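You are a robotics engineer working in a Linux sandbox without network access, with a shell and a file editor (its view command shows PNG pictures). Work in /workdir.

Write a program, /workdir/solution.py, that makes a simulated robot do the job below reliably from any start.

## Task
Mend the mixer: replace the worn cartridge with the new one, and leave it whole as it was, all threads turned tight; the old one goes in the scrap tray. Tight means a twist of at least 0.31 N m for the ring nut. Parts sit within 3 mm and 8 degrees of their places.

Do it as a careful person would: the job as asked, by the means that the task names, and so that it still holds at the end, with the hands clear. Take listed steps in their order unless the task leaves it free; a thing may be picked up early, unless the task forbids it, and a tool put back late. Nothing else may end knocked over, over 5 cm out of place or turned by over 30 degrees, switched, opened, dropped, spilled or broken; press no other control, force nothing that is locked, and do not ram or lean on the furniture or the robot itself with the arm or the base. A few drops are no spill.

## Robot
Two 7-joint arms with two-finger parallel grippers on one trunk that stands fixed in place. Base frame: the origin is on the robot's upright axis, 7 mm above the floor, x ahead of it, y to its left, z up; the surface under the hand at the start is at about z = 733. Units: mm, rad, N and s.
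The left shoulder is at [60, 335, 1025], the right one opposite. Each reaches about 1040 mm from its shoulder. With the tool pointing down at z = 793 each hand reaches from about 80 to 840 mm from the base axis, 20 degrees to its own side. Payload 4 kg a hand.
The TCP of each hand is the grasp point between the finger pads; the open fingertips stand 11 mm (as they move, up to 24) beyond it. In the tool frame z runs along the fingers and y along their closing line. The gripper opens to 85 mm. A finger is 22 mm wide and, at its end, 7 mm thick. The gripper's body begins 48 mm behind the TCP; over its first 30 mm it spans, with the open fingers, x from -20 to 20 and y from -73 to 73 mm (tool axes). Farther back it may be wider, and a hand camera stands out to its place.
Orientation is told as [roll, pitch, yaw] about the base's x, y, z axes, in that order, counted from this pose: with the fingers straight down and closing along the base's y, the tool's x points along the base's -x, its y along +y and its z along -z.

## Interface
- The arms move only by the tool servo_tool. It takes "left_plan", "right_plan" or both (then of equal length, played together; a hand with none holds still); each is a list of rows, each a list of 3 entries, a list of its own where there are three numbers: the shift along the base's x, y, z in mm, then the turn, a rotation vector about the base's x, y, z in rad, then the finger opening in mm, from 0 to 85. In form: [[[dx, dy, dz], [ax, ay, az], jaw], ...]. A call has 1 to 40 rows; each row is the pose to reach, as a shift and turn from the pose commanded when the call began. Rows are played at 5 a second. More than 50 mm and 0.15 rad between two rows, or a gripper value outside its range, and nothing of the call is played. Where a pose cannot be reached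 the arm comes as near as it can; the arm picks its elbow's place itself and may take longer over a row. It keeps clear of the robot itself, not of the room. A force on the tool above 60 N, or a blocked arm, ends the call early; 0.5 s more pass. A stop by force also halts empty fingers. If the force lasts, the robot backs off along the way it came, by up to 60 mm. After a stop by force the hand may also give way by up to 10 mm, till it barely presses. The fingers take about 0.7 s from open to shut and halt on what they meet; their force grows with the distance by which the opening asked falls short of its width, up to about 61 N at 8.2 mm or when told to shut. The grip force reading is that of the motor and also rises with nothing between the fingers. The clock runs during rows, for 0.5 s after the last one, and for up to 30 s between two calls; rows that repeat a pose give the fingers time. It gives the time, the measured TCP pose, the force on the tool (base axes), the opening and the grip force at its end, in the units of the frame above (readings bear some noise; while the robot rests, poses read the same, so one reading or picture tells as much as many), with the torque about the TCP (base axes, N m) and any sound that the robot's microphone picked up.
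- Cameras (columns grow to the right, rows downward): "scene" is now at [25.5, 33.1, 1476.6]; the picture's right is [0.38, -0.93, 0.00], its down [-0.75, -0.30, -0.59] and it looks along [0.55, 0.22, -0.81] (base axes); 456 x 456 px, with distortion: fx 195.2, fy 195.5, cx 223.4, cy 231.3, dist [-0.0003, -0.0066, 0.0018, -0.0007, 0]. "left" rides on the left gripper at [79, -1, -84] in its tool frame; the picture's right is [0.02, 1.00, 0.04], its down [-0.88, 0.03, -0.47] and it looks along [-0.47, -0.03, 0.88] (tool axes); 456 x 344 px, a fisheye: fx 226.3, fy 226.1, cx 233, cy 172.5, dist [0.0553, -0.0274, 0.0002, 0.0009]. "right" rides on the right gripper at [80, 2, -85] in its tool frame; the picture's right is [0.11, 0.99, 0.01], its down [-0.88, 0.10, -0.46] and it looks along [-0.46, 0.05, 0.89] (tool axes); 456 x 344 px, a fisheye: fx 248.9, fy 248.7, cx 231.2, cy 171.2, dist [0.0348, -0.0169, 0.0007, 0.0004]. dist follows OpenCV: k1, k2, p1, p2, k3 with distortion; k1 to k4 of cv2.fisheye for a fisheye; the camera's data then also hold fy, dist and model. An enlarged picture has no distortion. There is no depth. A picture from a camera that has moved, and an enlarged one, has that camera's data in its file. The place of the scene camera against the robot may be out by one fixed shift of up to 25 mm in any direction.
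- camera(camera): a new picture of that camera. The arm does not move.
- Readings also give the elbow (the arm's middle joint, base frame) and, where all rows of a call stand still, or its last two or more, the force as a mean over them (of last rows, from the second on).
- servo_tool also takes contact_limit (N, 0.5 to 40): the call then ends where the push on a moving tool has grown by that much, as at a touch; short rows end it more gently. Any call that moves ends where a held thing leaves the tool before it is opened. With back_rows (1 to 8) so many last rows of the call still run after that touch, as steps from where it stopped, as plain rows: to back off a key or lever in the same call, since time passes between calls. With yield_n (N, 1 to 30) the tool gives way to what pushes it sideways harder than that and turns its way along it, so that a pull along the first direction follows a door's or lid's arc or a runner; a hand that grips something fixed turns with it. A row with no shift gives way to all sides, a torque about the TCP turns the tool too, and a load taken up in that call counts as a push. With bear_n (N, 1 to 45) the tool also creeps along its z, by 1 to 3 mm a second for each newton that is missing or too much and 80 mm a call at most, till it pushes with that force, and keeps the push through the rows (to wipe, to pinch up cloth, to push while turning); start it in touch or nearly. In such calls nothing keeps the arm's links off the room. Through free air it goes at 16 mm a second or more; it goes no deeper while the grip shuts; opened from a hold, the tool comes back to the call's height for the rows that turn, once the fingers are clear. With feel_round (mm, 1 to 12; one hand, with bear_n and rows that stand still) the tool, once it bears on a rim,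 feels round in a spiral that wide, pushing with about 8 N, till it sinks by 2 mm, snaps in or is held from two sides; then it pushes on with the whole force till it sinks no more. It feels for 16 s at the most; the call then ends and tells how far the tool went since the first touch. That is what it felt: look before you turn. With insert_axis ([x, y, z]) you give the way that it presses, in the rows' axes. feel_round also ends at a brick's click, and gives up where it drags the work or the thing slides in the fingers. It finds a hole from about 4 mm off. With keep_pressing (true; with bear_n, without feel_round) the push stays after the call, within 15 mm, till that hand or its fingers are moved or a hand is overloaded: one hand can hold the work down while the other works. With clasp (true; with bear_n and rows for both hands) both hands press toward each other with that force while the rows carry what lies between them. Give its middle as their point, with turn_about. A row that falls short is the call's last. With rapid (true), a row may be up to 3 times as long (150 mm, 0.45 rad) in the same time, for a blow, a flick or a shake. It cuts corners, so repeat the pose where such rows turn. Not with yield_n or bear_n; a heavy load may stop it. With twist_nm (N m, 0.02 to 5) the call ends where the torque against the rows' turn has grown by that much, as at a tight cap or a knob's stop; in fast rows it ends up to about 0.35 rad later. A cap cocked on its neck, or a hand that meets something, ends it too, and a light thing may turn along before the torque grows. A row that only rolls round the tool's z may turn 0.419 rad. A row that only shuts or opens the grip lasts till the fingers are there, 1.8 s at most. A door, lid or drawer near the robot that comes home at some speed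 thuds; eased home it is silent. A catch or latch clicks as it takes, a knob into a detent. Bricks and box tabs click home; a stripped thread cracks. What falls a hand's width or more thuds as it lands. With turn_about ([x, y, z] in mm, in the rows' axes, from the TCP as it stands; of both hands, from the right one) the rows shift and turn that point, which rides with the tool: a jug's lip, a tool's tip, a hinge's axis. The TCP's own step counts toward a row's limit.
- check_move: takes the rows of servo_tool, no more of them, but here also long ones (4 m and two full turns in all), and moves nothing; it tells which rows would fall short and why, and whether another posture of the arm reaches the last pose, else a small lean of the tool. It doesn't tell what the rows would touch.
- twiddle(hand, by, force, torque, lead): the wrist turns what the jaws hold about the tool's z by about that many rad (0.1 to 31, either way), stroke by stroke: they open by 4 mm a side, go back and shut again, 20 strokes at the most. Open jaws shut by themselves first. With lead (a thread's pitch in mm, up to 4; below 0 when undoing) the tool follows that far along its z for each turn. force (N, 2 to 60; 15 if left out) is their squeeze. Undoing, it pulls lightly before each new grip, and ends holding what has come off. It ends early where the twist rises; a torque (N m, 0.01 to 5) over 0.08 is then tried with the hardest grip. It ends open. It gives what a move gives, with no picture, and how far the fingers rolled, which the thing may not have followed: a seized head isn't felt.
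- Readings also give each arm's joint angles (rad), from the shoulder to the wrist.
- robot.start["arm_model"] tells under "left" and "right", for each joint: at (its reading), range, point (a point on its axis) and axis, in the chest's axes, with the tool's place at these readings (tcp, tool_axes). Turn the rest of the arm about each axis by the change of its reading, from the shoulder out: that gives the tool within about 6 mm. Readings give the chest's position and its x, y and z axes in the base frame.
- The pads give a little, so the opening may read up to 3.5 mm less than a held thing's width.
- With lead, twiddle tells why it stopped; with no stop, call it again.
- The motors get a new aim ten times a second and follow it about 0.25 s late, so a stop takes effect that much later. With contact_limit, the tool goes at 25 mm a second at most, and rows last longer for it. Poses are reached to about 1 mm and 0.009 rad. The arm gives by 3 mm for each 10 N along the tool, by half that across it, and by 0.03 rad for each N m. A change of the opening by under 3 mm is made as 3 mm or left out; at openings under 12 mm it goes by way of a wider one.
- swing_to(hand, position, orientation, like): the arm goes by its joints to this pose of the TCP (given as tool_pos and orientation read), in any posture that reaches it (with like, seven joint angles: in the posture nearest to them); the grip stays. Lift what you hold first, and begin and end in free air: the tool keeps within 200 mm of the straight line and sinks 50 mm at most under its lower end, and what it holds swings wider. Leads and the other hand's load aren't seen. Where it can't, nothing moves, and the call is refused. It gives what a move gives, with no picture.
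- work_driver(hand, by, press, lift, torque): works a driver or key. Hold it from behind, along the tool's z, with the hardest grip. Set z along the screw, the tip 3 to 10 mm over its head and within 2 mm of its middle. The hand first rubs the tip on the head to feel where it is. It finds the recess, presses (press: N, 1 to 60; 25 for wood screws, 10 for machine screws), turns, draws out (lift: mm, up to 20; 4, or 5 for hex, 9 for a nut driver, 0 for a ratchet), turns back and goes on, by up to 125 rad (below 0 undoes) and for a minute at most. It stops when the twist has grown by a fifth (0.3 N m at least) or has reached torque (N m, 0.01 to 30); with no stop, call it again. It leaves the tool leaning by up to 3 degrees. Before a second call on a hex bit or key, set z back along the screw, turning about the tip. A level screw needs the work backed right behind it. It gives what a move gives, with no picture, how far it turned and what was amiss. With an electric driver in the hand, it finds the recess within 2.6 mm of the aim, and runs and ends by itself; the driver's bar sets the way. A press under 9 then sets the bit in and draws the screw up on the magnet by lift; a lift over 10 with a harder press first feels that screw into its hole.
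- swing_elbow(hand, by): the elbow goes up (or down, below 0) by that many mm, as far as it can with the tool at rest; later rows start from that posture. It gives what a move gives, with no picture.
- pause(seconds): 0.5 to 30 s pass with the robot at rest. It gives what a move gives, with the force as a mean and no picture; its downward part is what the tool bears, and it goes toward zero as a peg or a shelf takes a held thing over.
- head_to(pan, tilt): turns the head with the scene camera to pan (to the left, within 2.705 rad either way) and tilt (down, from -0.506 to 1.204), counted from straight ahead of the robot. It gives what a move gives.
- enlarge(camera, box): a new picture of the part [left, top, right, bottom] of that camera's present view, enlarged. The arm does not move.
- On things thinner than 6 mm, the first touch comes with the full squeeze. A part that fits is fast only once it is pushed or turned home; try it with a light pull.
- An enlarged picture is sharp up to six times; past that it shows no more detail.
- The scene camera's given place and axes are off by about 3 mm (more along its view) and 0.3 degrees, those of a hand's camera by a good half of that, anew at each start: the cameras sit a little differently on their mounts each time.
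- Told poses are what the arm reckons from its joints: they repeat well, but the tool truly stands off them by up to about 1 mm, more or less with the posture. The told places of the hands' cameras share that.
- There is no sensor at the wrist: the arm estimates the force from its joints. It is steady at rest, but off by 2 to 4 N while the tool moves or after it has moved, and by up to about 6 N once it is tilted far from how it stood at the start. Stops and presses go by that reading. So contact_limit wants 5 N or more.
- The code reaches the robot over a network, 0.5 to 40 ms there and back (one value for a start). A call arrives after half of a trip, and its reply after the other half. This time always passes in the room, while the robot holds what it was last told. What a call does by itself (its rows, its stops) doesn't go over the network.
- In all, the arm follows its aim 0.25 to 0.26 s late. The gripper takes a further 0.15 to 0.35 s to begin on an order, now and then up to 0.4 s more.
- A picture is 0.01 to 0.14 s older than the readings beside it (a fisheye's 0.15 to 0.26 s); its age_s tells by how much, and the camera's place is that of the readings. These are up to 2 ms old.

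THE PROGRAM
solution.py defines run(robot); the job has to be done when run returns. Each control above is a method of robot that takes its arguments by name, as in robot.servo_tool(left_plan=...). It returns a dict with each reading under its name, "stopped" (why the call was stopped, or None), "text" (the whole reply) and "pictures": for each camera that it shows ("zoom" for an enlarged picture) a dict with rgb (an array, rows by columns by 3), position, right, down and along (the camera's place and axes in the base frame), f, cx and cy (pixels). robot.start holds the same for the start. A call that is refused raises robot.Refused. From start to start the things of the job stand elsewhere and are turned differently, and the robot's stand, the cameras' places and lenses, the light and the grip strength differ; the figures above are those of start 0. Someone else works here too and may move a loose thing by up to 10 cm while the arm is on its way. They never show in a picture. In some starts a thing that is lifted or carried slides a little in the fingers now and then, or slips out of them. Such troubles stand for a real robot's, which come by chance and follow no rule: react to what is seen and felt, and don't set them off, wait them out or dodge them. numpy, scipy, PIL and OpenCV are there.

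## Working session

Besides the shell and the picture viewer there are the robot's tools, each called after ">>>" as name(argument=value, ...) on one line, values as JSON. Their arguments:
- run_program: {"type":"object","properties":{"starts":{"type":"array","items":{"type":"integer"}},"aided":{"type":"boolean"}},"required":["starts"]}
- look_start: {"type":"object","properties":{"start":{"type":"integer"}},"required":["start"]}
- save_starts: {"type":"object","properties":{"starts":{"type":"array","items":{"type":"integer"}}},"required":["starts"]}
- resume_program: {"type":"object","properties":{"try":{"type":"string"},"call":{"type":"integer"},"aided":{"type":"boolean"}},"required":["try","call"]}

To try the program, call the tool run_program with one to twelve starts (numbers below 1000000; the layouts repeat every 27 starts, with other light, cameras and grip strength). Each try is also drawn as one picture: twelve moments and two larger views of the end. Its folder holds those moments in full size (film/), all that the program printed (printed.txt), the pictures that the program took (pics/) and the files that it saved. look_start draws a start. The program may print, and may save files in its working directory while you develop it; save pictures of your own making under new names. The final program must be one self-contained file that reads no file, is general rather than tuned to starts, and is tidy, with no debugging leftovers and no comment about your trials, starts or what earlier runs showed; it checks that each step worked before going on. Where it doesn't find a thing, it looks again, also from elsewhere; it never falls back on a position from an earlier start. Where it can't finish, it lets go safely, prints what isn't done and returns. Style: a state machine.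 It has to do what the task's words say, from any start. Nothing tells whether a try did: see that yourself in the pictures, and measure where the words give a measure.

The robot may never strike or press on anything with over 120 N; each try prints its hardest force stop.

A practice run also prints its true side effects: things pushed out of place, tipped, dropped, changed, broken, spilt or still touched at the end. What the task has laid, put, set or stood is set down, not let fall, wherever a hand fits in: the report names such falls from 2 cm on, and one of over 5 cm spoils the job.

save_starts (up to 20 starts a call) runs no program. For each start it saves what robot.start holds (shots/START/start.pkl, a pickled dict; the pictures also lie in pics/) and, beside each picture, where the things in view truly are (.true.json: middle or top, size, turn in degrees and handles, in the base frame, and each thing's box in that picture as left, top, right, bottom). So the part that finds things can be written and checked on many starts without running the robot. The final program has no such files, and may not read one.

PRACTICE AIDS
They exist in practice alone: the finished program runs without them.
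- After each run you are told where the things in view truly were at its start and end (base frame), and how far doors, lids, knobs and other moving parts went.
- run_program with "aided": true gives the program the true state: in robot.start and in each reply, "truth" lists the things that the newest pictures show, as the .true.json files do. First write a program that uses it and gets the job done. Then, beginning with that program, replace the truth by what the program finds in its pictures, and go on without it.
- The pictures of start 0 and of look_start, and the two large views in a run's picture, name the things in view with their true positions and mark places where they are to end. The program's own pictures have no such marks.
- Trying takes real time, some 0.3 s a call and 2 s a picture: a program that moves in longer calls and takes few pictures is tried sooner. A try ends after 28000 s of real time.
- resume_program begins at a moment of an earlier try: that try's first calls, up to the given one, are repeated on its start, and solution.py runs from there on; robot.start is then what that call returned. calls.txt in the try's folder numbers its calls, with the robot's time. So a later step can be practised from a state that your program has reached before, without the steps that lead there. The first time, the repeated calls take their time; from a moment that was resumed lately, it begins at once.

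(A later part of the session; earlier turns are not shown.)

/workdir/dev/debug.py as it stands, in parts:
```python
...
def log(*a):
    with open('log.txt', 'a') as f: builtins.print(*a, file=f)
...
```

```bash
cd /workdir && cat > lg.sh <<'EOF'
#!/bin/bash
# usage: lg.sh run-dir [T]
f=$(ls -d /workdir/runs/$1* | head -1)
f=$(find $f -name log.txt | head -1)
if [ "$2" = T ]; then cat $f; else grep -v "      T" $f; fi | sed 's/ q .*\(STOP\|{\)/ \1/; s/ q [-0-9. ]*$//; s/servo //' | cut -c1-210
EOF
chmod +x lg.sh; ./lg.sh 016 | awk '/== fit new/,0' | grep -v "enlarge\|camera" | head -150
```

```text
== fit new cartridge call 165 t 273.7 cpu 24 size 0.9987 level 740.5
 #167 l t275.7 6x[0.0 0.0 84.2|0.00 0.00 0.00|0]  -> 473.6 128.9 932.0 | -0.005 0.002 2.280 F 0.8 -1.3 0.1 Tz 0.06 gap 22.8
 #168 l t278.1 9x[152.6 -17.8 -0.3|-0.00 -0.00 -0.75|0]  -> 625.9 111.0 930.4 | -0.005 0.000 1.533 F 0.2 -0.7 2.0 Tz 0.04 gap 22.8
 #169 l t279.2 3x[0.2 -0.0 -11.5|-0.00 0.00 -0.00|0]  -> 626.6 111.5 919.3 | -0.005 0.000 1.533 F 0.3 -0.3 2.4 Tz 0.11 gap 22.8
    fit see_held sup 0.66 d [-0.21 -0.21  0.03] deg [ 0.06 -0.04  0.15] at [626.9  111.56 858.  ] yaw -92.2 cpu 0.2
    fit see_mixer sup 0.52 d [-0.14 -0.37 -0.24] deg [ 0.02  0.11 -0.23] at [626.06 111.44 740.67] yaw -92.7 cpu 0.2
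 #171 l t280.8 3x[-0.7 0.1 -5.2|-0.00 -0.00 -0.01|0]  -> 625.9 111.0 914.0 | -0.006 0.000 1.524 F 0.0 -0.7 2.7 Tz 0.06 gap 22.8
 #172 l t282.9 12x[-0.1 0.2 -47.2|-0.00 0.00 0.00|0] {'contact_limit': 6.0} -> 625.9 110.7 892.4 | -0.007 0.000 1.524 F 1.9 -0.4 0.1 Tz 0.17 gap 22.8 STOP stopped in row 8 (left hand): the force on the tool cha
 #173 l t285.4 8x[-0.2 0.6 -31.8|-0.00 0.00 0.00|0] {'contact_limit': 15} -> 626.0 111.1 872.7 | -0.007 0.005 1.524 F 0.8 -0.4 1.5 Tz 0.11 gap 22.8 STOP stopped in row 8 (left hand): the force on the tool chang
== let_go new cartridge call 173 t 285.4 cpu 24 size 0.9987 level 740.5
 #174 l t286.9 2x[0.0 0.0 0.0|0.00 0.00 0.00|39]  -> 625.2 110.9 872.7 | -0.007 0.005 1.524 F 0.8 -0.3 1.1 Tz 0.04 gap 39.2
 #175 l t288.4 5x[0.0 0.0 46.0|0.00 0.00 0.00|39]  -> 625.0 111.3 918.5 | -0.007 0.005 1.524 F 0.1 -0.7 -1.0 Tz -0.08 gap 39.2
    fit see_mixer sup 0.57 d [-0.33 -0.06 -0.37] deg [0.02 0.12 0.14] at [626.03 111.78 740.3 ] yaw -92.6 cpu 0.2
    fit see_mounted sup 0.72 d [0.68 0.26 0.65] deg [ 0.19  0.22 -0.19] at [626.35 111.03 812.06] yaw -92.8 cpu 0.2
PRINT The new cartridge is on the mixer.
== choose ring nut call 176 t 288.4 cpu 25 size 0.9987 level 740.5
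== pick_up ring nut call 176 t 288.4 cpu 25 size 0.9987 level 740.5
 #178 l t292.8 16x[-42.2 134.5 0.0|-0.00 0.01 1.40|62]  -> 583.1 245.9 918.3 | 0.004 0.005 2.923 F 1.1 -1.0 1.2 Tz 0.07 gap 62.0
 #179 l t296.5 16x[-42.2 134.3 0.1|0.00 0.00 1.40|62]  -> 541.4 380.5 918.4 | 0.005 -0.002 -1.955 F 1.2 -2.1 1.0 Tz 0.01 gap 62.0
 #180 l t298.5 7x[-0.2 -0.2 -100.9|0.00 0.00 0.00|62]  -> 540.7 380.1 817.4 | 0.002 -0.002 -1.955 F 2.3 -0.4 2.5 Tz 0.0 gap 62.0
    fit see_part sup 0.79 d [-0.4   0.11 -0.03] deg [0. 0. 0.] at [540.62 380.26 741.2 ] yaw 68.0 cpu 0.2
 #182 l t299.9 3x[-0.2 0.1 -7.9|0.00 0.00 0.00|62]  -> 540.9 380.0 810.2 | 0.002 -0.002 -1.955 F 1.5 -1.2 2.5 Tz 0.01 gap 62.0
 #183 l t302.4 10x[-0.1 0.1 -45.3|0.00 0.00 0.00|62] {'contact_limit': 10} -> 540.5 380.1 764.7 | -0.005 0.003 -1.955 F 1.8 0.1 2.4 Tz 0.01 gap 62.0
 #184 l t304.5 2x[0.0 0.0 0.0|0.00 0.00 0.00|0]  -> 540.4 380.1 764.8 | -0.003 0.003 -1.955 F 1.9 0.2 2.4 Tz 0.01 gap 45.6
== lift ring nut call 184 t 304.5 cpu 25 size 0.9987 level 740.5
 #185 l t306.8 9x[0.0 0.0 53.0|0.00 0.00 0.00|0]  -> 540.4 380.5 817.9 | -0.003 0.003 -1.955 F 1.0 -0.8 -2.3 Tz -0.03 gap 45.6
    fit see_held sup 0.76 d [ 0.15  0.17 -0.84] deg [ 0.08 -0.72  0.  ] at [540.44 380.35 793.66] yaw 68.0 cpu 0.1
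== choose ring nut call 186 t 306.8 cpu 25 size 0.9987 level 740.5
== fit ring nut call 186 t 306.8 cpu 25 size 0.9987 level 740.5
 #188 l t308.9 7x[0.0 0.0 109.1|0.00 0.00 0.00|0]  -> 540.7 380.2 927.1 | -0.003 0.003 -1.955 F 0.3 -2.0 -0.7 Tz -0.12 gap 45.6
 #189 l t312.7 16x[42.7 -134.3 -0.2|-0.00 0.00 -1.40|0]  -> 583.2 246.0 926.2 | -0.002 0.000 2.932 F 1.2 0.3 -0.4 Tz 0.01 gap 45.6
 #190 l t316.4 16x[42.9 -134.4 0.3|-0.01 -0.00 -1.40|0]  -> 626.6 111.7 926.9 | -0.001 0.012 1.529 F 1.4 1.5 -1.2 Tz 0.01 gap 45.6
 #191 l t317.6 3x[-0.2 -0.1 -12.1|0.00 0.00 -0.00|0]  -> 626.1 111.8 914.2 | 0.000 0.005 1.521 F 1.3 -0.5 -0.2 Tz 0.12 gap 45.6
    fit see_held sup 0.75 d [-0.16 -0.35  0.37] deg [ 0.01 -0.06  0.  ] at [626.28 111.71 890.33] yaw -92.9 cpu 0.1
    fit see_mixer sup 0.52 d [-0.87  0.29 -1.15] deg [-0.2   0.4  -0.45] at [625.96 113.2  739.16] yaw -93.0 cpu 0.2
 #193 l t319.1 3x[0.0 0.9 -6.3|-0.00 0.00 -0.01|0]  -> 626.0 112.4 908.3 | -0.002 0.007 1.524 F 1.2 -0.2 0.1 Tz -0.1 gap 45.6
 #194 l t322.2 14x[0.1 0.1 -54.3|-0.00 0.00 -0.00|0] {'contact_limit': 6.0} -> 626.0 111.7 865.3 | -0.002 0.007 1.515 F 1.0 -0.9 2.5 Tz 0.0 gap 45.6 STOP stopped in row 13 (left hand): the force on the tool cha
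== screw ring nut call 194 t 322.2 cpu 26 size 0.9987 level 740.5
 #195 l t322.9 1x[0.0 0.0 -2.0|0.00 0.00 0.00|0]  -> 625.9 111.7 865.3 | -0.002 0.009 1.515 F 1.5 -2.5 5.4 Tz 0.01 gap 45.6
 #196 l t324.5 5x[0.0 0.0 -2.0|0.00 0.00 -0.60|0] {'twist_nm': 0.35} -> 626.1 111.7 865.2 | -0.002 0.007 0.921 F 4.1 -2.3 7.1 Tz 0.08 gap 45.6
 #197 l t325.2 1x[0.0 0.0 3.9|0.00 0.00 0.00|0]  -> 626.1 111.7 865.2 | -0.002 0.007 0.921 F 5.1 -2.9 1.3 Tz 0.04 gap 45.6
 #198 l t327.0 2x[0.0 0.0 0.0|0.00 0.00 0.00|58]  -> 626.1 111.7 865.2 | -0.002 0.007 0.921 F 1.1 -0.3 1.4 Tz 0.05 gap 57.6
 #199 l t329.7 10x[0.0 0.0 0.0|0.00 0.00 2.80|58]  -> 627.5 112.7 865.4 | 0.002 0.007 -2.564 F 1.6 0.4 0.1 Tz 0.0 gap 57.6
 #200 l t331.8 2x[0.0 0.0 0.0|0.00 0.00 0.00|0]  -> 627.8 112.5 865.4 | 0.002 0.009 -2.564 F 2.8 -2.0 0.3 Tz 0.05 gap 45.6
 #201 l t336.4 20x[0.0 0.0 -2.0|0.00 0.00 -2.80|0] {'twist_nm': 0.35} -> 624.9 110.0 864.7 | 0.002 0.014 0.916 F 1.2 -4.2 1.7 Tz 0.08 gap 45.6
 #202 l t337.1 1x[0.0 0.0 1.6|0.00 0.00 0.00|0]  -> 624.9 110.0 864.7 | 0.002 0.014 0.915 F 1.0 -3.0 0.9 Tz 0.06 gap 45.6
 #203 l t339.0 2x[0.0 0.0 0.0|0.00 0.00 0.00|58]  -> 624.9 110.0 864.7 | 0.002 0.014 0.915 F 2.2 0.5 0.4 Tz -0.06 gap 57.6
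 #204 l t341.9 10x[0.0 0.0 0.0|0.00 0.00 2.80|58]  -> 627.5 112.6 865.0 | 0.004 0.009 -2.564 F 2.4 -0.5 0.5 Tz -0.06 gap 57.6
 #205 l t344.4 2x[0.0 0.0 0.0|0.00 0.00 0.00|0]  -> 627.7 112.6 865.3 | 0.005 0.010 -2.566 F 2.1 -0.1 0.6 Tz -0.01 gap 45.6
 #206 l t348.9 20x[0.0 0.0 -2.0|0.00 0.00 -2.80|0] {'twist_nm': 0.35} -> 624.9 110.2 864.7 | 0.002 0.012 0.909 F 1.1 -3.0 5.3 Tz 0.01 gap 45.6
 #207 l t349.6 1x[0.0 0.0 1.6|0.00 0.00 0.00|0]  -> 625.0 110.3 864.7 | 0.002 0.014 0.909 F -0.1 -2.8 2.3 Tz -0.03 gap 45.6
 #208 l t351.0 2x[0.0 0.0 0.0|0.00 0.00 0.00|58]  -> 625.6 112.4 864.6 | 0.002 0.014 0.918 F 1.4 -0.3 1.5 Tz -0.11 gap 57.6
 #209 l t354.2 10x[0.0 0.0 0.0|0.00 0.00 2.80|58]  -> 626.5 113.2 864.9 | 0.002 0.010 -2.566 F 0.7 -1.0 -0.1 Tz -0.16 gap 57.6
 #210 l t355.9 2x[0.0 0.0 0.0|0.00 0.00 0.00|0]  -> 627.4 112.6 864.8 | 0.004 0.010 -2.568 F 2.2 -2.8 -0.2 Tz 0.09 gap 45.2
 #211 l t360.5 20x[0.0 0.0 -2.0|0.00 0.00 -2.80|0] {'twist_nm': 0.35} -> 625.1 110.2 864.1 | 0.002 0.016 0.911 F 0.0 -3.3 4.4 Tz 0.03 gap 45.2
 #212 l t361.2 1x[0.0 0.0 1.6|0.00 0.00 0.00|0]  -> 625.1 110.2 864.1 | 0.000 0.016 0.909 F 0.4 -3.1 1.3 Tz 0.03 gap 45.2
 #213 l t362.9 2x[0.0 0.0 0.0|0.00 0.00 0.00|58]  -> 625.1 110.2 864.0 | 0.000 0.016 0.906 F 0.3 -0.1 1.0 Tz 0.07 gap 57.6
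 #214 l t366.3 10x[0.0 0.0 0.0|0.00 0.00 2.80|58]  -> 627.2 112.2 864.4 | 0.002 0.012 -2.564 F 1.4 0.1 1.0 Tz -0.05 gap 57.6
 #215 l t368.3 2x[0.0 0.0 0.0|0.00 0.00 0.00|0]  -> 627.3 112.6 863.9 | 0.002 0.012 -2.564 F 2.3 -0.1 0.8 Tz -0.01 gap 45.2
 #216 l t372.9 20x[0.0 0.0 -2.0|0.00 0.00 -2.80|0] {'twist_nm': 0.35} -> 624.9 110.2 863.4 | -0.002 0.012 0.911 F 0.9 -3.9 4.0 Tz -0.03 gap 45.2
 #217 l t373.6 1x[0.0 0.0 1.6|0.00 0.00 0.00|0]  -> 624.9 110.2 863.4 | -0.002 0.014 0.911 F 0.7 -2.5 0.6 Tz 0.0 gap 45.2
 #218 l t375.4 2x[0.0 0.0 0.0|0.00 0.00 0.00|58]  -> 624.8 110.2 863.4 | -0.002 0.014 0.908 F 0.8 0.1 0.9 Tz -0.02 gap 57.2
 #219 l t378.6 10x[0.0 0.0 0.0|0.00 0.00 2.80|58]  -> 626.3 113.1 863.3 | 0.003 0.011 -2.564 F 1.6 0.3 1.3 Tz -0.05 gap 57.2
 #220 l t380.1 2x[0.0 0.0 0.0|0.00 0.00 0.00|0]  -> 627.5 112.8 864.0 | 0.005 0.012 -2.564 F 1.8 -0.8 2.7 Tz 0.02 gap 45.2
 #221 l t384.7 20x[0.0 0.0 -2.0|0.00 0.00 -2.80|0] {'twist_nm': 0.35} -> 625.0 110.2 863.5 | 0.000 0.014 0.914 F 0.1 -2.3 6.5 Tz 0.03 gap 45.2
 #222 l t385.4 1x[0.0 0.0 1.6|0.00 0.00 0.00|0]  -> 625.0 110.3 863.5 | 0.000 0.016 0.914 F -0.1 -1.8 3.6 Tz 0.07 gap 45.2
 #223 l t387.2 2x[0.0 0.0 0.0|0.00 0.00 0.00|58]  -> 625.0 110.3 863.5 | -0.002 0.016 0.911 F 1.5 1.6 1.8 Tz 0.08 gap 58.0
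 #224 l t390.6 10x[0.0 0.0 0.0|0.00 0.00 2.80|58]  -> 626.7 112.9 863.3 | 0.006 0.011 -2.561 F 1.3 0.1 0.3 Tz -0.09 gap 58.0
 #225 l t392.6 2x[0.0 0.0 0.0|0.00 0.00 0.00|0]  -> 627.0 112.3 863.2 | 0.003 0.012 -2.566 F -0.8 0.4 0.9 Tz 0.02 gap 45.6
 #226 l t395.2 20x[0.0 0.0 -2.0|0.00 0.00 -2.80|0] {'twist_nm': 0.35} -> 626.5 111.0 862.8 | 0.000 0.007 2.482 F 1.8 0.1 0.7 Tz -0.24 gap 45.2 STOP stopped in row 11 (left hand): the torque grew by the amount 
 #227 l t396.3 3x[0.0 0.0 0.0|0.00 0.00 -0.04|0]  -> 626.6 110.9 862.8 | 0.000 0.007 2.463 F 0.8 1.4 0.1 Tz 0.39 gap 45.2
 #228 l t397.4 3x[0.0 0.0 0.0|0.00 0.00 -0.04|0]  -> 626.6 110.9 862.8 | 0.000 0.012 2.424 F 2.6 -0.1 0.0 Tz 0.34 gap 45.2
 #229 l t398.6 3x[0.0 0.0 0.0|0.00 0.00 -0.04|0]  -> 626.5 110.9 862.8 | 0.000 0.014 2.386 F 1.8 -0.5 0.1 Tz 0.41 gap 45.2
 #230 l t399.7 3x[0.0 0.0 0.0|0.00 0.00 -0.04|0]  -> 626.4 111.0 862.8 | 0.000 0.012 2.342 F 1.9 0.2 0.1 Tz 0.37 gap 45.2
 #231 l t400.9 3x[0.0 0.0 0.0|0.00 0.00 -0.04|0]  -> 626.3 111.1 862.7 | 0.000 0.012 2.306 F 1.0 -0.6 -0.4 Tz 0.62 gap 45.2
== let_go ring nut call 231 t 400.9 cpu 26 size 0.9987 level 740.5
 #232 l t402.2 2x[0.0 0.0 0.0|0.00 0.00 0.00|62]  -> 626.3 111.1 862.8 | 0.000 0.012 2.288 F 1.8 -0.1 -0.2 Tz -0.03 gap 62.4
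 #233 l t403.7 5x[0.0 0.0 53.0|0.00 0.00 0.00|62]  -> 626.9 111.5 916.0 | 0.000 0.012 2.288 F 1.7 -0.5 -1.3 Tz 0.02 gap 62.4
    fit see_mixer sup 0.59 d [ 1.26 -0.1   0.46] deg [-0.14  0.18  0.38] at [625.89 111.51 739.62] yaw -92.6 cpu 0.2
    fit see_mounted sup 0.60 d [0.04 0.03 0.86] deg [-0.57 -0.22 -0.  ] at [626.1  111.09 837.65] yaw -92.6 cpu 0.1
PRINT The ring nut is on the mixer.
== choose dome cover call 234 t 403.7 cpu 27 size 0.9987 level 740.5
== pick_up dome cover call 234 t 403.7 cpu 27 size 0.9987 level 740.5
 #236 l t405.4 3x[0.0 0.0 12.0|0.00 0.00 0.00|68]  -> 626.5 111.2 927.6 | 0.000 0.012 2.288 F 1.3 -0.6 -1.3 Tz -0.02 gap 68.4
 #237 l t407.9 10x[-6.1 208.6 0.1|0.01 0.00 -0.76|68]  -> 620.5 319.8 928.1 | 0.000 0.003 1.527 F 1.1 -1.7 0.5 Tz -0.04 gap 68.4
 #238 l t409.8 7x[-0.1 -0.0 -109.5|0.00 -0.00 -0.00|68]  -> 620.3 319.7 817.9 | 0.002 0.003 1.527 F 1.0 -0.7 0.8 Tz 0.08 gap 68.4
    fit see_part sup 0.71 d [-0.37  0.3   0.26] deg [0. 0. 0.] at [620.01 320.11 739.86] yaw -92.6 cpu 0.2
 #240 l t411.3 3x[-0.3 0.3 -7.5|0.00 -0.00 -0.00|68]  -> 620.1 319.9 810.5 | 0.003 -0.005 1.527 F 1.1 -0.7 1.4 Tz -0.03 gap 68.4
 #241 l t413.8 10x[-0.0 0.1 -46.9|-0.00 -0.00 -0.00|68] {'contact_limit': 10} -> 620.3 320.3 763.7 | 0.003 -0.005 1.529 F 2.4 0.0 2.0 Tz 0.07 gap 68.4
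 #242 l t415.3 2x[0.0 0.0 0.0|0.00 0.00 0.00|0]  -> 620.0 320.2 764.2 | 0.003 0.001 1.527 F 2.0 -0.1 1.0 Tz 0.02 gap 50.4
== lift dome cover call 242 t 415.3 cpu 27 size 0.9987 level 740.5
 #243 l t417.9 10x[0.0 0.0 55.0|0.00 0.00 0.00|0]  -> 620.2 319.6 819.6 | 0.002 0.001 1.527 F 1.2 1.0 0.5 Tz -0.05 gap 50.4
    fit see_held sup 0.56 d [ 0.41 -0.26 -0.38] deg [-0.02 -0.11  0.  ] at [620.43 320.03 795.37] yaw -92.5 cpu 0.1
    fit see_held sup 0.56 d [ 0.41 -0.26 -0.38] deg [-0.02 -0.11  0.  ] at [620.43 320.03 795.37] yaw -92.5 cpu 0.1
== choose dome cover call 244 t 417.9 cpu 27 size 0.9987 level 740.5
== fit dome cover call 244 t 417.9 cpu 27 size 0.9987 level 740.5
 #246 l t420.1 7x[0.0 0.0 107.4|0.00 0.00 0.00|0]  -> 620.1 320.1 926.4 | 0.002 0.001 1.527 F -0.2 0.0 0.0 Tz -0.06 gap 50.4
 #247 l t422.7 10x[5.8 -209.2 -0.1|-0.01 -0.00 -0.00|0]  -> 625.7 110.8 925.9 | 0.000 0.007 1.520 F 1.0 1.2 0.8 Tz -0.08 gap 50.4
 #248 l t423.8 3x[0.1 0.0 -11.9|0.00 -0.00 0.00|0]  -> 625.8 110.8 914.2 | 0.000 0.007 1.529 F 1.1 0.0 2.2 Tz 0.02 gap 50.4
    fit see_held sup 0.57 d [-0.17 -0.05 -0.26] deg [ 0.   -0.11  0.  ] at [626.11 110.93 889.71] yaw -92.4 cpu 0.1
    fit see_held sup 0.57 d [-0.17 -0.05 -0.26] deg [ 0.   -0.11  0.  ] at [626.11 110.93 889.71] yaw -92.4 cpu 0.1
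    fit see_mixer sup 0.58 d [-0.47 -0.04  0.36] deg [0.03 0.14 0.06] at [626.18 111.89 739.98] yaw -92.6 cpu 0.2
 #250 l t425.5 3x[-0.0 0.7 -4.4|-0.00 -0.00 -0.00|0]  -> 625.8 111.7 910.1 | 0.000 0.007 1.529 F 2.3 -0.6 1.9 Tz 0.11 gap 50.4
 #251 l t429.1 15x[0.0 -0.1 -56.4|-0.00 -0.00 -0.00|0] {'contact_limit': 6.0} -> 626.1 111.6 859.2 | 0.002 0.003 1.520 F 1.8 0.2 4.0 Tz 0.13 gap 50.4 {'heard': 'snap'}
 #252 l t430.4 3x[-0.3 -0.1 -12.0|-0.01 -0.00 0.01|0] {'contact_limit': 15} -> 626.1 111.7 859.2 | 0.002 0.005 1.525 F 1.3 -0.3 3.8 Tz 0.08 gap 50.4 STOP stopped in row 3 (left hand): the force on the tool chan
== let_go dome cover call 252 t 430.4 cpu 28 size 0.9987 level 740.5
 #253 l t432.0 2x[0.0 0.0 0.0|0.00 0.00 0.00|68]  -> 626.1 111.7 859.3 | 0.000 0.014 1.525 F 1.0 -0.5 3.0 Tz 0.08 gap 68.4
 #254 l t433.5 5x[0.0 0.0 55.0|0.00 0.00 0.00|68]  -> 626.4 111.7 914.7 | 0.000 0.014 1.525 F 0.6 0.6 1.0 Tz -0.01 gap 68.4
    fit see_mixer sup 0.65 d [-0.81 -0.   -1.33] deg [-0.2   0.03  0.12] at [625.78 112.52 738.65] yaw -92.5 cpu 0.2
    fit see_mounted sup 0.59 d [ 0.05 -0.2   1.27] deg [ 0.05  0.64 -0.  ] at [625.96 112.48 835.19] yaw -92.5 cpu 0.1
PRINT The dome cover is on the mixer.
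== choose stop ring call 255 t 433.5 cpu 28 size 0.9987 level 740.5
== pick_up stop ring call 255 t 433.5 cpu 28 size 0.9987 level 740.5
 #257 l t435.2 3x[0.0 0.0 12.0|0.00 0.00 0.00|44]  -> 626.0 111.4 926.0 | 0.000 0.014 1.525 F 0.7 0.4 -0.9 Tz -0.08 gap 44.4
 #258 l t437.5 9x[-186.0 -51.0 0.2|0.01 -0.00 0.00|44]  -> 439.6 61.1 926.5 | -0.005 0.000 1.525 F 1.7 -0.2 0.6 Tz 0.11 gap 44.4
 #259 l t439.4 7x[0.3 -0.3 -121.3|0.00 0.00 0.00|44]  -> 440.3 60.3 804.6 | -0.002 -0.002 1.534 F 2.1 -0.2 1.8 Tz 0.07 gap 44.4
    fit see_part sup 0.83 d [-0.01 -0.18  0.22] deg [0. 0. 0.] at [440.12  60.41 739.89] yaw -92.5 cpu 0.2
 #261 l t440.8 3x[-0.1 -0.1 -7.5|-0.00 0.00 -0.00|44]  -> 440.3 60.5 797.4 | -0.002 -0.002 1.525 F 2.0 0.3 1.5 Tz 0.16 gap 44.4
 #262 l t442.8 7x[-0.1 -0.1 -32.0|-0.00 0.00 0.00|44] {'contact_limit': 10} -> 439.6 60.4 765.2 | -0.002 -0.002 1.525 F 1.7 0.9 2.4 Tz 0.22 gap 44.4
 #263 l t444.1 2x[0.0 0.0 0.0|0.00 0.00 0.00|0]  -> 439.6 60.3 765.4 | -0.002 -0.002 1.525 F 1.8 1.0 2.2 Tz 0.22 gap 26.4
== lift stop ring call 263 t 444.1 cpu 29 size 0.9987 level 740.5
 #264 l t446.0 7x[0.0 0.0 40.0|0.00 0.00 0.00|0]  -> 439.8 59.9 805.9 | -0.002 0.000 1.525 F 1.0 0.0 -1.2 Tz -0.14 gap 26.4
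    fit see_held sup 0.74 d [ 0.88 -0.01 -0.46] deg [-0.    0.38 -0.  ] at [439.9   60.78 779.95] yaw -92.6 cpu 0.1
== choose stop ring call 265 t 446.0 cpu 29 size 0.9987 level 740.5
== fit stop ring call 265 t 446.0 cpu 29 size 0.9987 level 740.5
 #267 l t448.1 7x[0.0 0.0 129.4|0.00 0.00 0.00|0]  -> 440.2 60.6 935.5 | 0.003 0.003 1.526 F 1.0 -0.4 -0.5 Tz -0.09 gap 26.4
 #268 l t450.5 9x[185.9 51.1 -0.4|0.00 -0.00 0.00|0]  -> 626.0 111.4 934.7 | -0.002 -0.002 1.526 F 0.2 0.1 0.8 Tz -0.1 gap 26.4
 #269 l t451.6 3x[0.0 0.1 -12.0|-0.00 0.00 0.00|0]  -> 626.1 111.3 922.1 | -0.002 -0.002 1.526 F 0.8 -0.3 1.4 Tz 0.04 gap 26.4
    fit see_held sup 0.66 d [ 0.76  0.1  -1.42] deg [-0.01 -1.76 -0.  ] at [626.15 113.18 894.74] yaw -92.6 cpu 0.1
    fit see_mixer sup 0.56 d [0.46 0.1  0.58] deg [-0.06 -0.03 -0.1 ] at [626.12 111.93 739.23] yaw -92.6 cpu 0.2
 #271 l t453.0 2x[0.2 -0.4 -2.6|-0.03 0.00 -0.00|0]  -> 626.5 110.7 920.2 | 0.000 0.026 1.526 F 0.9 0.6 0.8 Tz 0.15 gap 26.4
 #272 l t455.9 11x[-0.1 0.1 -41.4|-0.00 -0.00 0.00|0] {'contact_limit': 6.0} -> 626.2 112.4 883.5 | -0.002 0.034 1.525 F 1.3 0.7 3.1 Tz 0.03 gap 26.4 STOP stopped in row 11 (left hand): the force on the tool ch
 #273 l t457.3 3x[0.1 -1.4 -11.2|0.00 0.00 0.00|0] {'contact_limit': 15} -> 626.4 112.2 883.4 | -0.002 0.028 1.532 F 0.9 1.8 2.5 Tz -0.04 gap 26.4 STOP stopped in row 3 (left hand): the force on the tool change
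== let_go stop ring call 273 t 457.3 cpu 29 size 0.9987 level 740.5
 #274 l t458.6 2x[0.0 0.0 0.0|0.00 0.00 0.00|44]  -> 625.7 110.8 883.8 | -0.002 0.028 1.532 F 1.5 0.6 0.8 Tz 0.02 gap 44.4
 #275 l t460.1 5x[0.0 0.0 40.0|0.00 0.00 0.00|44]  -> 626.0 110.5 923.5 | 0.006 0.030 1.531 F 0.5 0.9 0.1 Tz -0.23 gap 44.8
    fit see_mixer sup 0.60 d [-0.15  0.08 -0.23] deg [-0.11 -0.01  0.03] at [626.11 112.11 739.  ] yaw -92.5 cpu 0.3
    fit see_mounted sup 0.63 d [0.91 0.1  0.78] deg [ 0.08 -0.11 -0.  ] at [626.39 111.19 857.92] yaw -92.5 cpu 0.1
PRINT The stop ring is on the mixer.
== choose lever call 276 t 460.1 cpu 30 size 0.9987 level 740.5
== pick_up lever call 276 t 460.1 cpu 30 size 0.9987 level 740.5
 #278 l t462.8 8x[-105.9 108.9 0.0|0.03 -0.01 -0.01|67]  -> 519.8 219.5 923.7 | -0.005 0.002 1.519 F 1.8 -1.4 0.5 Tz -0.18 gap 67.7
 #279 l t464.7 7x[0.2 -0.1 -119.0|0.00 0.00 -0.00|67]  -> 519.6 219.2 804.2 | -0.002 0.000 1.518 F 0.4 0.1 1.3 Tz 0.05 gap 67.7
    fit see_part sup 0.73 d [0.1  0.16 0.16] deg [0. 0. 0.] at [520.18 219.51 740.35] yaw -93.0 cpu 0.2
    fit see_part sup 0.80 d [-0.01 -0.04  0.08] deg [ 0.    0.   -0.01] at [520.17 219.47 740.43] yaw -93.0 cpu 0.1
 #281 l t467.4 3x[0.3 0.2 -7.6|0.00 0.00 -0.00|67]  -> 520.6 219.9 796.9 | -0.002 0.000 1.517 F 0.4 1.1 0.8 Tz 0.04 gap 67.7
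 #282 l t469.3 7x[-0.2 -0.2 -32.0|0.00 0.00 0.00|67] {'contact_limit': 10} -> 520.0 219.7 764.6 | -0.002 -0.002 1.517 F 1.8 0.8 1.9 Tz 0.02 gap 67.7
 #283 l t470.8 2x[0.0 0.0 0.0|0.00 0.00 0.00|0]  -> 520.2 219.6 765.0 | -0.003 0.000 1.517 F 1.9 0.9 1.9 Tz -0.02 gap 50.8
== lift lever call 283 t 470.8 cpu 31 size 0.9987 level 740.5
 #284 l t472.8 7x[0.0 0.0 40.0|0.00 0.00 0.00|0]  -> 520.5 219.6 804.9 | -0.002 0.000 1.517 F 0.1 0.6 -1.8 Tz -0.08 gap 50.8
```

>>> run_program(starts=[0,1,2,3,4,5,6,7,8,10,11,12], aided=true)

```text
start 0: the program ran to its end; ended at 42 s after 60 calls; force stops 0; side effects: none; picture: runs/017_start0/film.png
truly, at the start (base frame, mm): new cartridge middle [726.0, 388.0, 769.0], turned -31.0 degrees; mixer lever middle [646.0, 460.0, 868.0], turned -84.0 degrees; dome cover middle [649.0, 429.0, 840.0], turned -84.0 degrees; scrap tray top [511.0, 220.0, 737.0], turned -85.0 degrees; scrap tray middle [511.0, 220.0, 746.0], turned -85.0 degrees
truly, at the end (base frame, mm): new cartridge middle [726.0, 388.0, 769.0], turned -31.0 degrees; mixer lever middle [646.0, 460.0, 868.0], turned -84.0 degrees; dome cover middle [649.0, 429.0, 840.0], turned -84.0 degrees; scrap tray top [511.0, 220.0, 737.0], turned -85.0 degrees
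Setback in MEASURE: the arm cannot follow the way
Setback in MEASURE: the arm cannot follow the way
Setback in MEASURE: the arm cannot follow the way
Setback in MEASURE: the arm cannot follow the way
Setback in MEASURE: the arm cannot follow the way
Setback in MEASURE: the arm cannot follow the way
Setback in MEASURE: the arm cannot follow the way
Setback in MEASURE: the arm cannot follow the way
Setback in MEASURE: the arm cannot follow the way
Not done: putting the lever on the table (now on the mixer).
Not done: putting the stop ring on the table (now on the mixer).
Not done: putting the dome cover on the table (now on the mixer).
Not done: putting the ring nut on the table (now on the mixer).
Not done: putting the worn cartridge in the scrap tray (now on the mixer).
Not done: putting the new cartridge on the mixer (now on the table).
Not done: putting the ring nut on the mixer (now on the mixer).
Not done: putting the dome cover on the mixer (now on the mixer).
Not done: putting the stop ring on the mixer (now on the mixer).
Not done: putting the lever on the mixer (now on the mixer).

start 1: the program ran to its end; ended at 287 s after 179 calls; force stops 0; side effects: none; picture: runs/017_start1/film.png
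truly, at the start (base frame, mm): new cartridge middle [731.0, 19.0, 783.0], turned -36.0 degrees; mixer lever middle [691.0, 154.0, 879.0], turned -87.0 degrees; dome cover middle [692.0, 124.0, 852.0], turned -87.0 degrees; scrap tray top [699.0, -256.0, 752.0], turned -137.0 degrees
truly, at the end (base frame, mm): new cartridge middle [731.0, 19.0, 783.0], turned -36.0 degrees; stop ring middle [580.0, 20.0, 752.0], turned -87.0 degrees; mixer lever middle [558.0, 150.0, 763.0], turned -87.0 degrees; ring nut middle [500.0, 40.0, 754.0], turned -8.0 degrees; dome cover middle [560.0, 280.0, 758.0], turned -86.0 degrees; worn cartridge middle [520.0, -62.0, 783.0], turned -87.0 degrees; scrap tray top [699.0, -256.0, 752.0], turned -137.0 degrees
Setback in PICK_UP: the arm cannot follow the way
Setback in FIND: the arm cannot follow the way
Setback in FIND: the arm cannot follow the way
Setback in FIND: the arm cannot follow the way
Setback in RECOVER: the hand fell short of its goal
Setback in RECOVER: the hand fell short of its goal
Setback in RECOVER: the hand fell short of its goal
Setback in RECOVER: the hand fell short of its goal
Setback in RECOVER: the hand fell short of its goal
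Setback in WITHDRAW: the hand fell short of its goal
Not done: putting the worn cartridge in the scrap tray (now not found).
Not done: putting the new cartridge on the mixer (now on the table).
Not done: putting the ring nut on the mixer (now on the table).
Not done: putting the dome cover on the mixer (now on the table).
Not done: putting the stop ring on the mixer (now on the table).
Not done: putting the lever on the mixer (now on the table).

start 2: the program ran to its end; ended at 471 s after 302 calls; force stops 0; side effects: none; picture: runs/017_start2/film.png
truly, at the start (base frame, mm): new cartridge middle [595.0, 191.0, 784.0], turned -109.0 degrees; mixer lever middle [695.0, 291.0, 884.0], turned -91.0 degrees; dome cover middle [694.0, 260.0, 856.0], turned -91.0 degrees; scrap tray top [695.0, -48.0, 752.0], turned -85.0 degrees; scrap tray middle [695.0, -48.0, 762.0], turned -85.0 degrees
truly, at the end (base frame, mm): new cartridge middle [595.0, 191.0, 784.0], turned -109.0 degrees; stop ring middle [515.0, 247.0, 752.0], turned -92.0 degrees; mixer lever middle [562.0, 352.0, 763.0], turned -92.0 degrees; ring nut middle [601.0, 481.0, 754.0], turned 44.0 degrees; dome cover middle [541.0, 120.0, 758.0], turned -91.0 degrees; worn cartridge middle [442.0, 139.0, 784.0], turned -61.0 degrees; scrap tray top [695.0, -48.0, 752.0], turned -85.0 degrees
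Setback in PARK: stopped in row 9 (left hand): the held thing left the tool; the commanded pose is now the mea
Setback in PICK_UP: the arm cannot follow the way
Setback in PICK_UP: the arm cannot follow the way
Setback in PICK_UP: the arm cannot follow the way
Setback in PICK_UP: the arm cannot follow the way
Setback in PICK_UP: the arm cannot follow the way
Setback in PICK_UP: the arm cannot follow the way
Setback in PICK_UP: the arm cannot follow the way
Setback in PICK_UP: the arm cannot follow the way
Setback in PICK_UP: the arm cannot follow the way
Not done: putting the worn cartridge in the scrap tray (now on the table).
Not done: putting the new cartridge on the mixer (now on the table).
Not done: putting the ring nut on the mixer (now on the table).
Not done: putting the dome cover on the mixer (now on the table).
Not done: putting the stop ring on the mixer (now on the table).
Not done: putting the lever on the mixer (now on the table).

start 3: the program ran to its end; ended at 185 s after 152 calls; force stops 0; side effects: none; picture: runs/017_start3/film.png
truly, at the start (base frame, mm): new cartridge middle [571.0, -33.0, 778.0], turned 13.0 degrees; mixer lever middle [701.0, 96.0, 874.0], turned -96.0 degrees; dome cover middle [698.0, 66.0, 847.0], turned -96.0 degrees; scrap tray top [581.0, -167.0, 747.0], turned -170.0 degrees; scrap tray middle [581.0, -167.0, 756.0], turned -170.0 degrees
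truly, at the end (base frame, mm): new cartridge middle [571.0, -33.0, 778.0], turned 13.0 degrees; mixer lever middle [701.0, 96.0, 874.0], turned -96.0 degrees; dome cover middle [698.0, 66.0, 847.0], turned -96.0 degrees; scrap tray top [581.0, -167.0, 747.0], turned -170.0 degrees
Setback in MEASURE: two views of the mixer disagree
Setback in MEASURE: two views of the mixer disagree
Setback in MEASURE: two views of the mixer disagree
Setback in MEASURE: two views of the mixer disagree
Setback in MEASURE: two views of the mixer disagree
Setback in MEASURE: two views of the mixer disagree
Setback in MEASURE: two views of the mixer disagree
Setback in MEASURE: two views of the mixer disagree
Setback in MEASURE: two views of the mixer disagree
Not done: putting the lever on the table (now on the mixer).
Not done: putting the stop ring on the table (now on the mixer).
Not done: putting the dome cover on the table (now on the mixer).
Not done: putting the ring nut on the table (now on the mixer).
Not done: putting the worn cartridge in the scrap tray (now on the mixer).
Not done: putting the new cartridge on the mixer (now on the table).
Not done: putting the ring nut on the mixer (now on the mixer).
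Not done: putting the dome cover on the mixer (now on the mixer).
Not done: putting the stop ring on the mixer (now on the mixer).
Not done: putting the lever on the mixer (now on the mixer).

start 4: the program ran to its end; ended at 359 s after 259 calls; force stops 0; side effects: none; picture: runs/017_start4/film.png
truly, at the start (base frame, mm): new cartridge middle [698.0, 134.0, 779.0], turned 69.0 degrees; mixer lever middle [600.0, 260.0, 874.0], turned -91.0 degrees; dome cover middle [600.0, 230.0, 847.0], turned -91.0 degrees; scrap tray top [642.0, 12.0, 748.0], turned -172.0 degrees
truly, at the end (base frame, mm): new cartridge middle [698.0, 134.0, 779.0], turned 69.0 degrees; stop ring middle [480.0, 179.0, 748.0], turned -91.0 degrees; mixer lever middle [481.0, 309.0, 759.0], turned -90.0 degrees; ring nut middle [460.0, 100.0, 751.0], turned 114.0 degrees; dome cover middle [600.0, 420.0, 754.0], turned -91.0 degrees; worn cartridge middle [643.0, 9.0, 783.0], turned -136.0 degrees; scrap tray top [642.0, 12.0, 748.0], turned -172.0 degrees
Setback in PICK_UP: the arm cannot follow the way
Setback in PICK_UP: the arm cannot follow the way
Setback in PICK_UP: the arm cannot follow the way
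Setback in PICK_UP: the arm cannot follow the way
Setback in PICK_UP: the arm cannot follow the way
Setback in PICK_UP: the arm cannot follow the way
Setback in PICK_UP: the arm cannot follow the way
Setback in PICK_UP: the arm cannot follow the way
Setback in PICK_UP: the arm cannot follow the way
Not done: putting the new cartridge on the mixer (now on the table).
Not done: putting the ring nut on the mixer (now on the table).
Not done: putting the dome cover on the mixer (now on the table).
Not done: putting the stop ring on the mixer (now on the table).
Not done: putting the lever on the mixer (now on the table).

start 5: the program ran to its end; ended at 279 s after 167 calls; force stops 0; side effects: mixer worn is still touched; picture: runs/017_start5/film.png
truly, at the start (base frame, mm): new cartridge middle [501.0, 117.0, 770.0], turned -125.0 degrees; mixer lever middle [638.0, 78.0, 867.0], turned -95.0 degrees; dome cover middle [635.0, 48.0, 839.0], turned -95.0 degrees; scrap tray top [511.0, -147.0, 739.0], turned 48.0 degrees; scrap tray middle [511.0, -147.0, 749.0], turned 48.0 degrees
truly, at the end (base frame, mm): new cartridge middle [501.0, 117.0, 770.0], turned -125.0 degrees; stop ring middle [519.0, 19.0, 739.0], turned -125.0 degrees; mixer lever middle [522.0, 230.0, 750.0], turned -95.0 degrees; ring nut middle [619.0, 239.0, 741.0], turned -50.0 degrees; dome cover middle [440.0, 60.0, 745.0], turned -125.0 degrees; worn cartridge middle [635.0, 47.0, 852.0], turned -92.0 degrees; scrap tray top [511.0, -147.0, 739.0], turned 48.0 degrees; tap leaflet middle [811.0, 77.0, 878.0], turned -99.0 degrees; scrap tray middle [511.0, -147.0, 749.0], turned 48.0 degrees
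Setback in LIFT: stopped in row 8 (left hand): the arm was blocked; the commanded pose is now the measured one
Setback in SCRAP: stopped in row 5 (left hand): the arm was blocked; the commanded pose is now the measured on
Setback in SCRAP: stopped in row 5 (left hand): the arm was blocked; the commanded pose is now the measured on
Setback in PARK: stopped in row 5 (left hand): the arm was blocked; the commanded pose is now the measured one
Setback in SCRAP: stopped in row 5 (left hand): the arm was blocked; the commanded pose is now the measured on
Setback in SCRAP: stopped in row 5 (left hand): the arm was blocked; the commanded pose is now the measured on
Setback in PARK: stopped in row 5 (left hand): the arm was blocked; the commanded pose is now the measured one
Setback in SCRAP: stopped in row 5 (left hand): the arm was blocked; the commanded pose is now the measured on
Setback in SCRAP: stopped in row 5 (left hand): the arm was blocked; the commanded pose is now the measured on
Setback in GIVE_UP: stopped in row 5 (left hand): the arm was blocked; the commanded pose is now the measured 
Setback in WITHDRAW: the hand fell short of its goal
Not done: putting the worn cartridge in the scrap tray (now in the hand).
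Not done: putting the new cartridge on the mixer (now on the table).
Not done: putting the ring nut on the mixer (now on the table).
Not done: putting the dome cover on the mixer (now on the table).
Not done: putting the stop ring on the mixer (now on the table).
Not done: putting the lever on the mixer (now on the table).

start 6: the program ran to its end; ended at 63 s after 44 calls; force stops 0; side effects: none; picture: runs/017_start6/film.png
truly, at the start (base frame, mm): new cartridge middle [728.0, -106.0, 770.0], turned -142.0 degrees; mixer lever middle [628.0, -72.0, 870.0], turned -84.0 degrees; dome cover middle [632.0, -103.0, 842.0], turned -84.0 degrees; scrap tray top [692.0, -292.0, 738.0], turned -44.0 degrees
truly, at the end (base frame, mm): new cartridge middle [728.0, -106.0, 770.0], turned -142.0 degrees; mixer lever middle [628.0, -72.0, 870.0], turned -84.0 degrees; dome cover middle [632.0, -103.0, 842.0], turned -84.0 degrees; scrap tray top [692.0, -292.0, 738.0], turned -44.0 degrees
Setback in MEASURE: the arm cannot follow the way
Setback in SURVEY: the arm cannot follow the way
Setback in SURVEY: the arm cannot follow the way
Setback in SURVEY: the arm cannot follow the way
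Setback in SURVEY: the arm cannot follow the way
Setback in SURVEY: the arm cannot follow the way
Setback in SURVEY: the arm cannot follow the way
Setback in SURVEY: the arm cannot follow the way
Setback in SURVEY: the arm cannot follow the way
Not done: putting the lever on the table (now on the mixer).
Not done: putting the stop ring on the table (now on the mixer).
Not done: putting the dome cover on the table (now on the mixer).
Not done: putting the ring nut on the table (now on the mixer).
Not done: putting the worn cartridge in the scrap tray (now on the mixer).
Not done: putting the new cartridge on the mixer (now on the table).
Not done: putting the ring nut on the mixer (now on the mixer).
Not done: putting the dome cover on the mixer (now on the mixer).
Not done: putting the stop ring on the mixer (now on the mixer).
Not done: putting the lever on the mixer (now on the mixer).

start 7: the program ran to its end; ended at 979 s after 507 calls; force stops 0; side effects: none; picture: runs/017_start7/film.png
truly, at the start (base frame, mm): new cartridge middle [544.0, -267.0, 783.0], turned -64.0 degrees; mixer lever middle [666.0, -293.0, 884.0], turned -84.0 degrees; dome cover middle [669.0, -324.0, 855.0], turned -84.0 degrees; scrap tray top [633.0, -523.0, 749.0], turned -65.0 degrees; scrap tray middle [633.0, -523.0, 759.0], turned -65.0 degrees
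truly, at the end (base frame, mm): new cartridge middle [670.0, -326.0, 856.0], turned -83.0 degrees; mixer lever middle [666.0, -293.0, 884.0], turned -83.0 degrees; dome cover middle [670.0, -324.0, 856.0], turned -85.0 degrees; worn cartridge middle [634.0, -526.0, 786.0], turned -83.0 degrees; scrap tray top [633.0, -524.0, 749.0], turned -65.0 degrees; scrap tray middle [633.0, -524.0, 759.0], turned -65.0 degrees
Setback in PICK_UP: the fingers miss the ring nut
Setback in FIT: the ring nut catches 6 mm over its seat
Setback in FIT: the ring nut catches 6 mm over its seat
Setback in LET_GO: the ring nut is 2.4 mm and 0.00 rad off its seat
Setback in FIT: the ring nut catches 6 mm over its seat
The mixer is mended and the worn cartridge is in the scrap tray.

start 8: the program ran to its end; ended at 324 s after 210 calls; force stops 0; side effects: none; picture: runs/017_start8/film.png
truly, at the start (base frame, mm): new cartridge middle [511.0, 18.0, 772.0], turned -30.0 degrees; mixer lever middle [726.0, 202.0, 868.0], turned -97.0 degrees; dome cover middle [723.0, 171.0, 841.0], turned -97.0 degrees; scrap tray top [766.0, -161.0, 740.0], turned -125.0 degrees
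truly, at the end (base frame, mm): new cartridge middle [511.0, 18.0, 772.0], turned -30.0 degrees; mixer lever middle [604.0, 230.0, 752.0], turned -97.0 degrees; ring nut middle [500.0, 240.0, 743.0], turned 108.0 degrees; dome cover middle [520.0, 140.0, 747.0], turned -97.0 degrees; worn cartridge middle [441.0, 99.0, 772.0], turned -68.0 degrees; scrap tray top [766.0, -161.0, 740.0], turned -125.0 degrees
Setback in MEASURE: two views of the mixer disagree
Setback in MEASURE: two views of the mixer disagree
Setback in LIFT: stopped in row 8 (left hand): the arm was blocked; the commanded pose is now the measured one
Setback in PICK_UP: the arm cannot follow the way
Setback in FIND: the arm cannot follow the way
Setback in FIND: the arm cannot follow the way
Setback in FIND: the arm cannot follow the way
Setback in RECOVER: the hand fell short of its goal
Setback in RECOVER: the hand fell short of its goal
Setback in RECOVER: the hand fell short of its goal
Setback in RECOVER: the hand fell short of its goal
Setback in WITHDRAW: the hand fell short of its goal
Not done: putting the worn cartridge in the scrap tray (now not found).
Not done: putting the new cartridge on the mixer (now on the table).
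Not done: putting the ring nut on the mixer (now on the table).
Not done: putting the dome cover on the mixer (now on the table).
Not done: putting the stop ring on the mixer (now on the table).
Not done: putting the lever on the mixer (now on the table).

start 10: the program ran to its end; ended at 43 s after 60 calls; force stops 0; side effects: none; picture: runs/017_start10/film.png
truly, at the start (base frame, mm): new cartridge middle [604.0, 321.0, 779.0], turned 75.0 degrees; mixer lever middle [686.0, 381.0, 879.0], turned -93.0 degrees; dome cover middle [684.0, 350.0, 850.0], turned -93.0 degrees; scrap tray top [722.0, 160.0, 746.0], turned -125.0 degrees
truly, at the end (base frame, mm): new cartridge middle [604.0, 321.0, 779.0], turned 75.0 degrees; mixer lever middle [686.0, 381.0, 879.0], turned -93.0 degrees; dome cover middle [684.0, 350.0, 850.0], turned -93.0 degrees; scrap tray top [722.0, 160.0, 746.0], turned -125.0 degrees
Setback in MEASURE: the arm cannot follow the way
Setback in MEASURE: the arm cannot follow the way
Setback in MEASURE: the arm cannot follow the way
Setback in MEASURE: the arm cannot follow the way
Setback in MEASURE: the arm cannot follow the way
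Setback in MEASURE: the arm cannot follow the way
Setback in MEASURE: the arm cannot follow the way
Setback in MEASURE: the arm cannot follow the way
Setback in MEASURE: the arm cannot follow the way
Not done: putting the lever on the table (now on the mixer).
Not done: putting the stop ring on the table (now on the mixer).
Not done: putting the dome cover on the table (now on the mixer).
Not done: putting the ring nut on the table (now on the mixer).
Not done: putting the worn cartridge in the scrap tray (now on the mixer).
Not done: putting the new cartridge on the mixer (now on the table).
Not done: putting the ring nut on the mixer (now on the mixer).
Not done: putting the dome cover on the mixer (now on the mixer).
Not done: putting the stop ring on the mixer (now on the mixer).
Not done: putting the lever on the mixer (now on the mixer).

start 11: the program ran to its end; ended at 367 s after 281 calls; force stops 0; side effects: none; picture: runs/017_start11/film.png
truly, at the start (base frame, mm): new cartridge middle [624.0, 5.0, 776.0], turned 127.0 degrees; mixer lever middle [635.0, 113.0, 874.0], turned -94.0 degrees; dome cover middle [633.0, 82.0, 846.0], turned -94.0 degrees; scrap tray top [481.0, -77.0, 745.0], turned 80.0 degrees; scrap tray middle [481.0, -77.0, 755.0], turned 80.0 degrees
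truly, at the end (base frame, mm): new cartridge middle [624.0, 5.0, 776.0], turned 127.0 degrees; stop ring middle [581.0, 260.0, 745.0], turned -94.0 degrees; mixer lever middle [503.0, 110.0, 756.0], turned -95.0 degrees; ring nut middle [660.0, 299.0, 747.0], turned -50.0 degrees; dome cover middle [481.0, 239.0, 751.0], turned -94.0 degrees; worn cartridge middle [482.0, -78.0, 780.0], turned -94.0 degrees; scrap tray top [481.0, -77.0, 745.0], turned 80.0 degrees
Setback in PICK_UP: the arm cannot follow the way
Setback in PICK_UP: the arm cannot follow the way
Setback in PICK_UP: the arm cannot follow the way
Setback in PICK_UP: the arm cannot follow the way
Setback in PICK_UP: the arm cannot follow the way
Setback in PICK_UP: the arm cannot follow the way
Setback in PICK_UP: the arm cannot follow the way
Setback in PICK_UP: the arm cannot follow the way
Setback in PICK_UP: the arm cannot follow the way
Not done: putting the new cartridge on the mixer (now on the table).
Not done: putting the ring nut on the mixer (now on the table).
Not done: putting the dome cover on the mixer (now on the table).
Not done: putting the stop ring on the mixer (now on the table).
Not done: putting the lever on the mixer (now on the table).

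start 12: the program ran to its end; ended at 315 s after 197 calls; force stops 0; side effects: none; picture: runs/017_start12/film.png
truly, at the start (base frame, mm): new cartridge middle [659.0, 69.0, 768.0], turned -136.0 degrees; mixer lever middle [694.0, 225.0, 864.0], turned -88.0 degrees; dome cover middle [696.0, 195.0, 837.0], turned -88.0 degrees; scrap tray top [708.0, -160.0, 737.0], turned -53.0 degrees
truly, at the end (base frame, mm): new cartridge middle [659.0, 69.0, 768.0], turned -136.0 degrees; stop ring middle [561.0, 100.0, 737.0], turned -88.0 degrees; mixer lever middle [560.0, 230.0, 748.0], turned -88.0 degrees; ring nut middle [580.0, 20.0, 740.0], turned 47.0 degrees; dome cover middle [561.0, 360.0, 743.0], turned -88.0 degrees; worn cartridge middle [482.0, 99.0, 768.0], turned -57.0 degrees; scrap tray top [708.0, -160.0, 737.0], turned -53.0 degrees
Setback in PICK_UP: the arm cannot follow the way
Setback in PICK_UP: the arm cannot follow the way
Setback in FIND: the arm cannot follow the way
Setback in FIND: the arm cannot follow the way
Setback in FIND: the arm cannot follow the way
Setback in RECOVER: the hand fell short of its goal
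Setback in RECOVER: the hand fell short of its goal
Setback in RECOVER: the hand fell short of its goal
Setback in RECOVER: the hand fell short of its goal
Setback in WITHDRAW: the hand fell short of its goal
Not done: putting the worn cartridge in the scrap tray (now not found).
Not done: putting the new cartridge on the mixer (now on the table).
Not done: putting the ring nut on the mixer (now on the table).
Not done: putting the dome cover on the mixer (now on the table).
Not done: putting the stop ring on the mixer (now on the table).
Not done: putting the lever on the mixer (now on the table).
```

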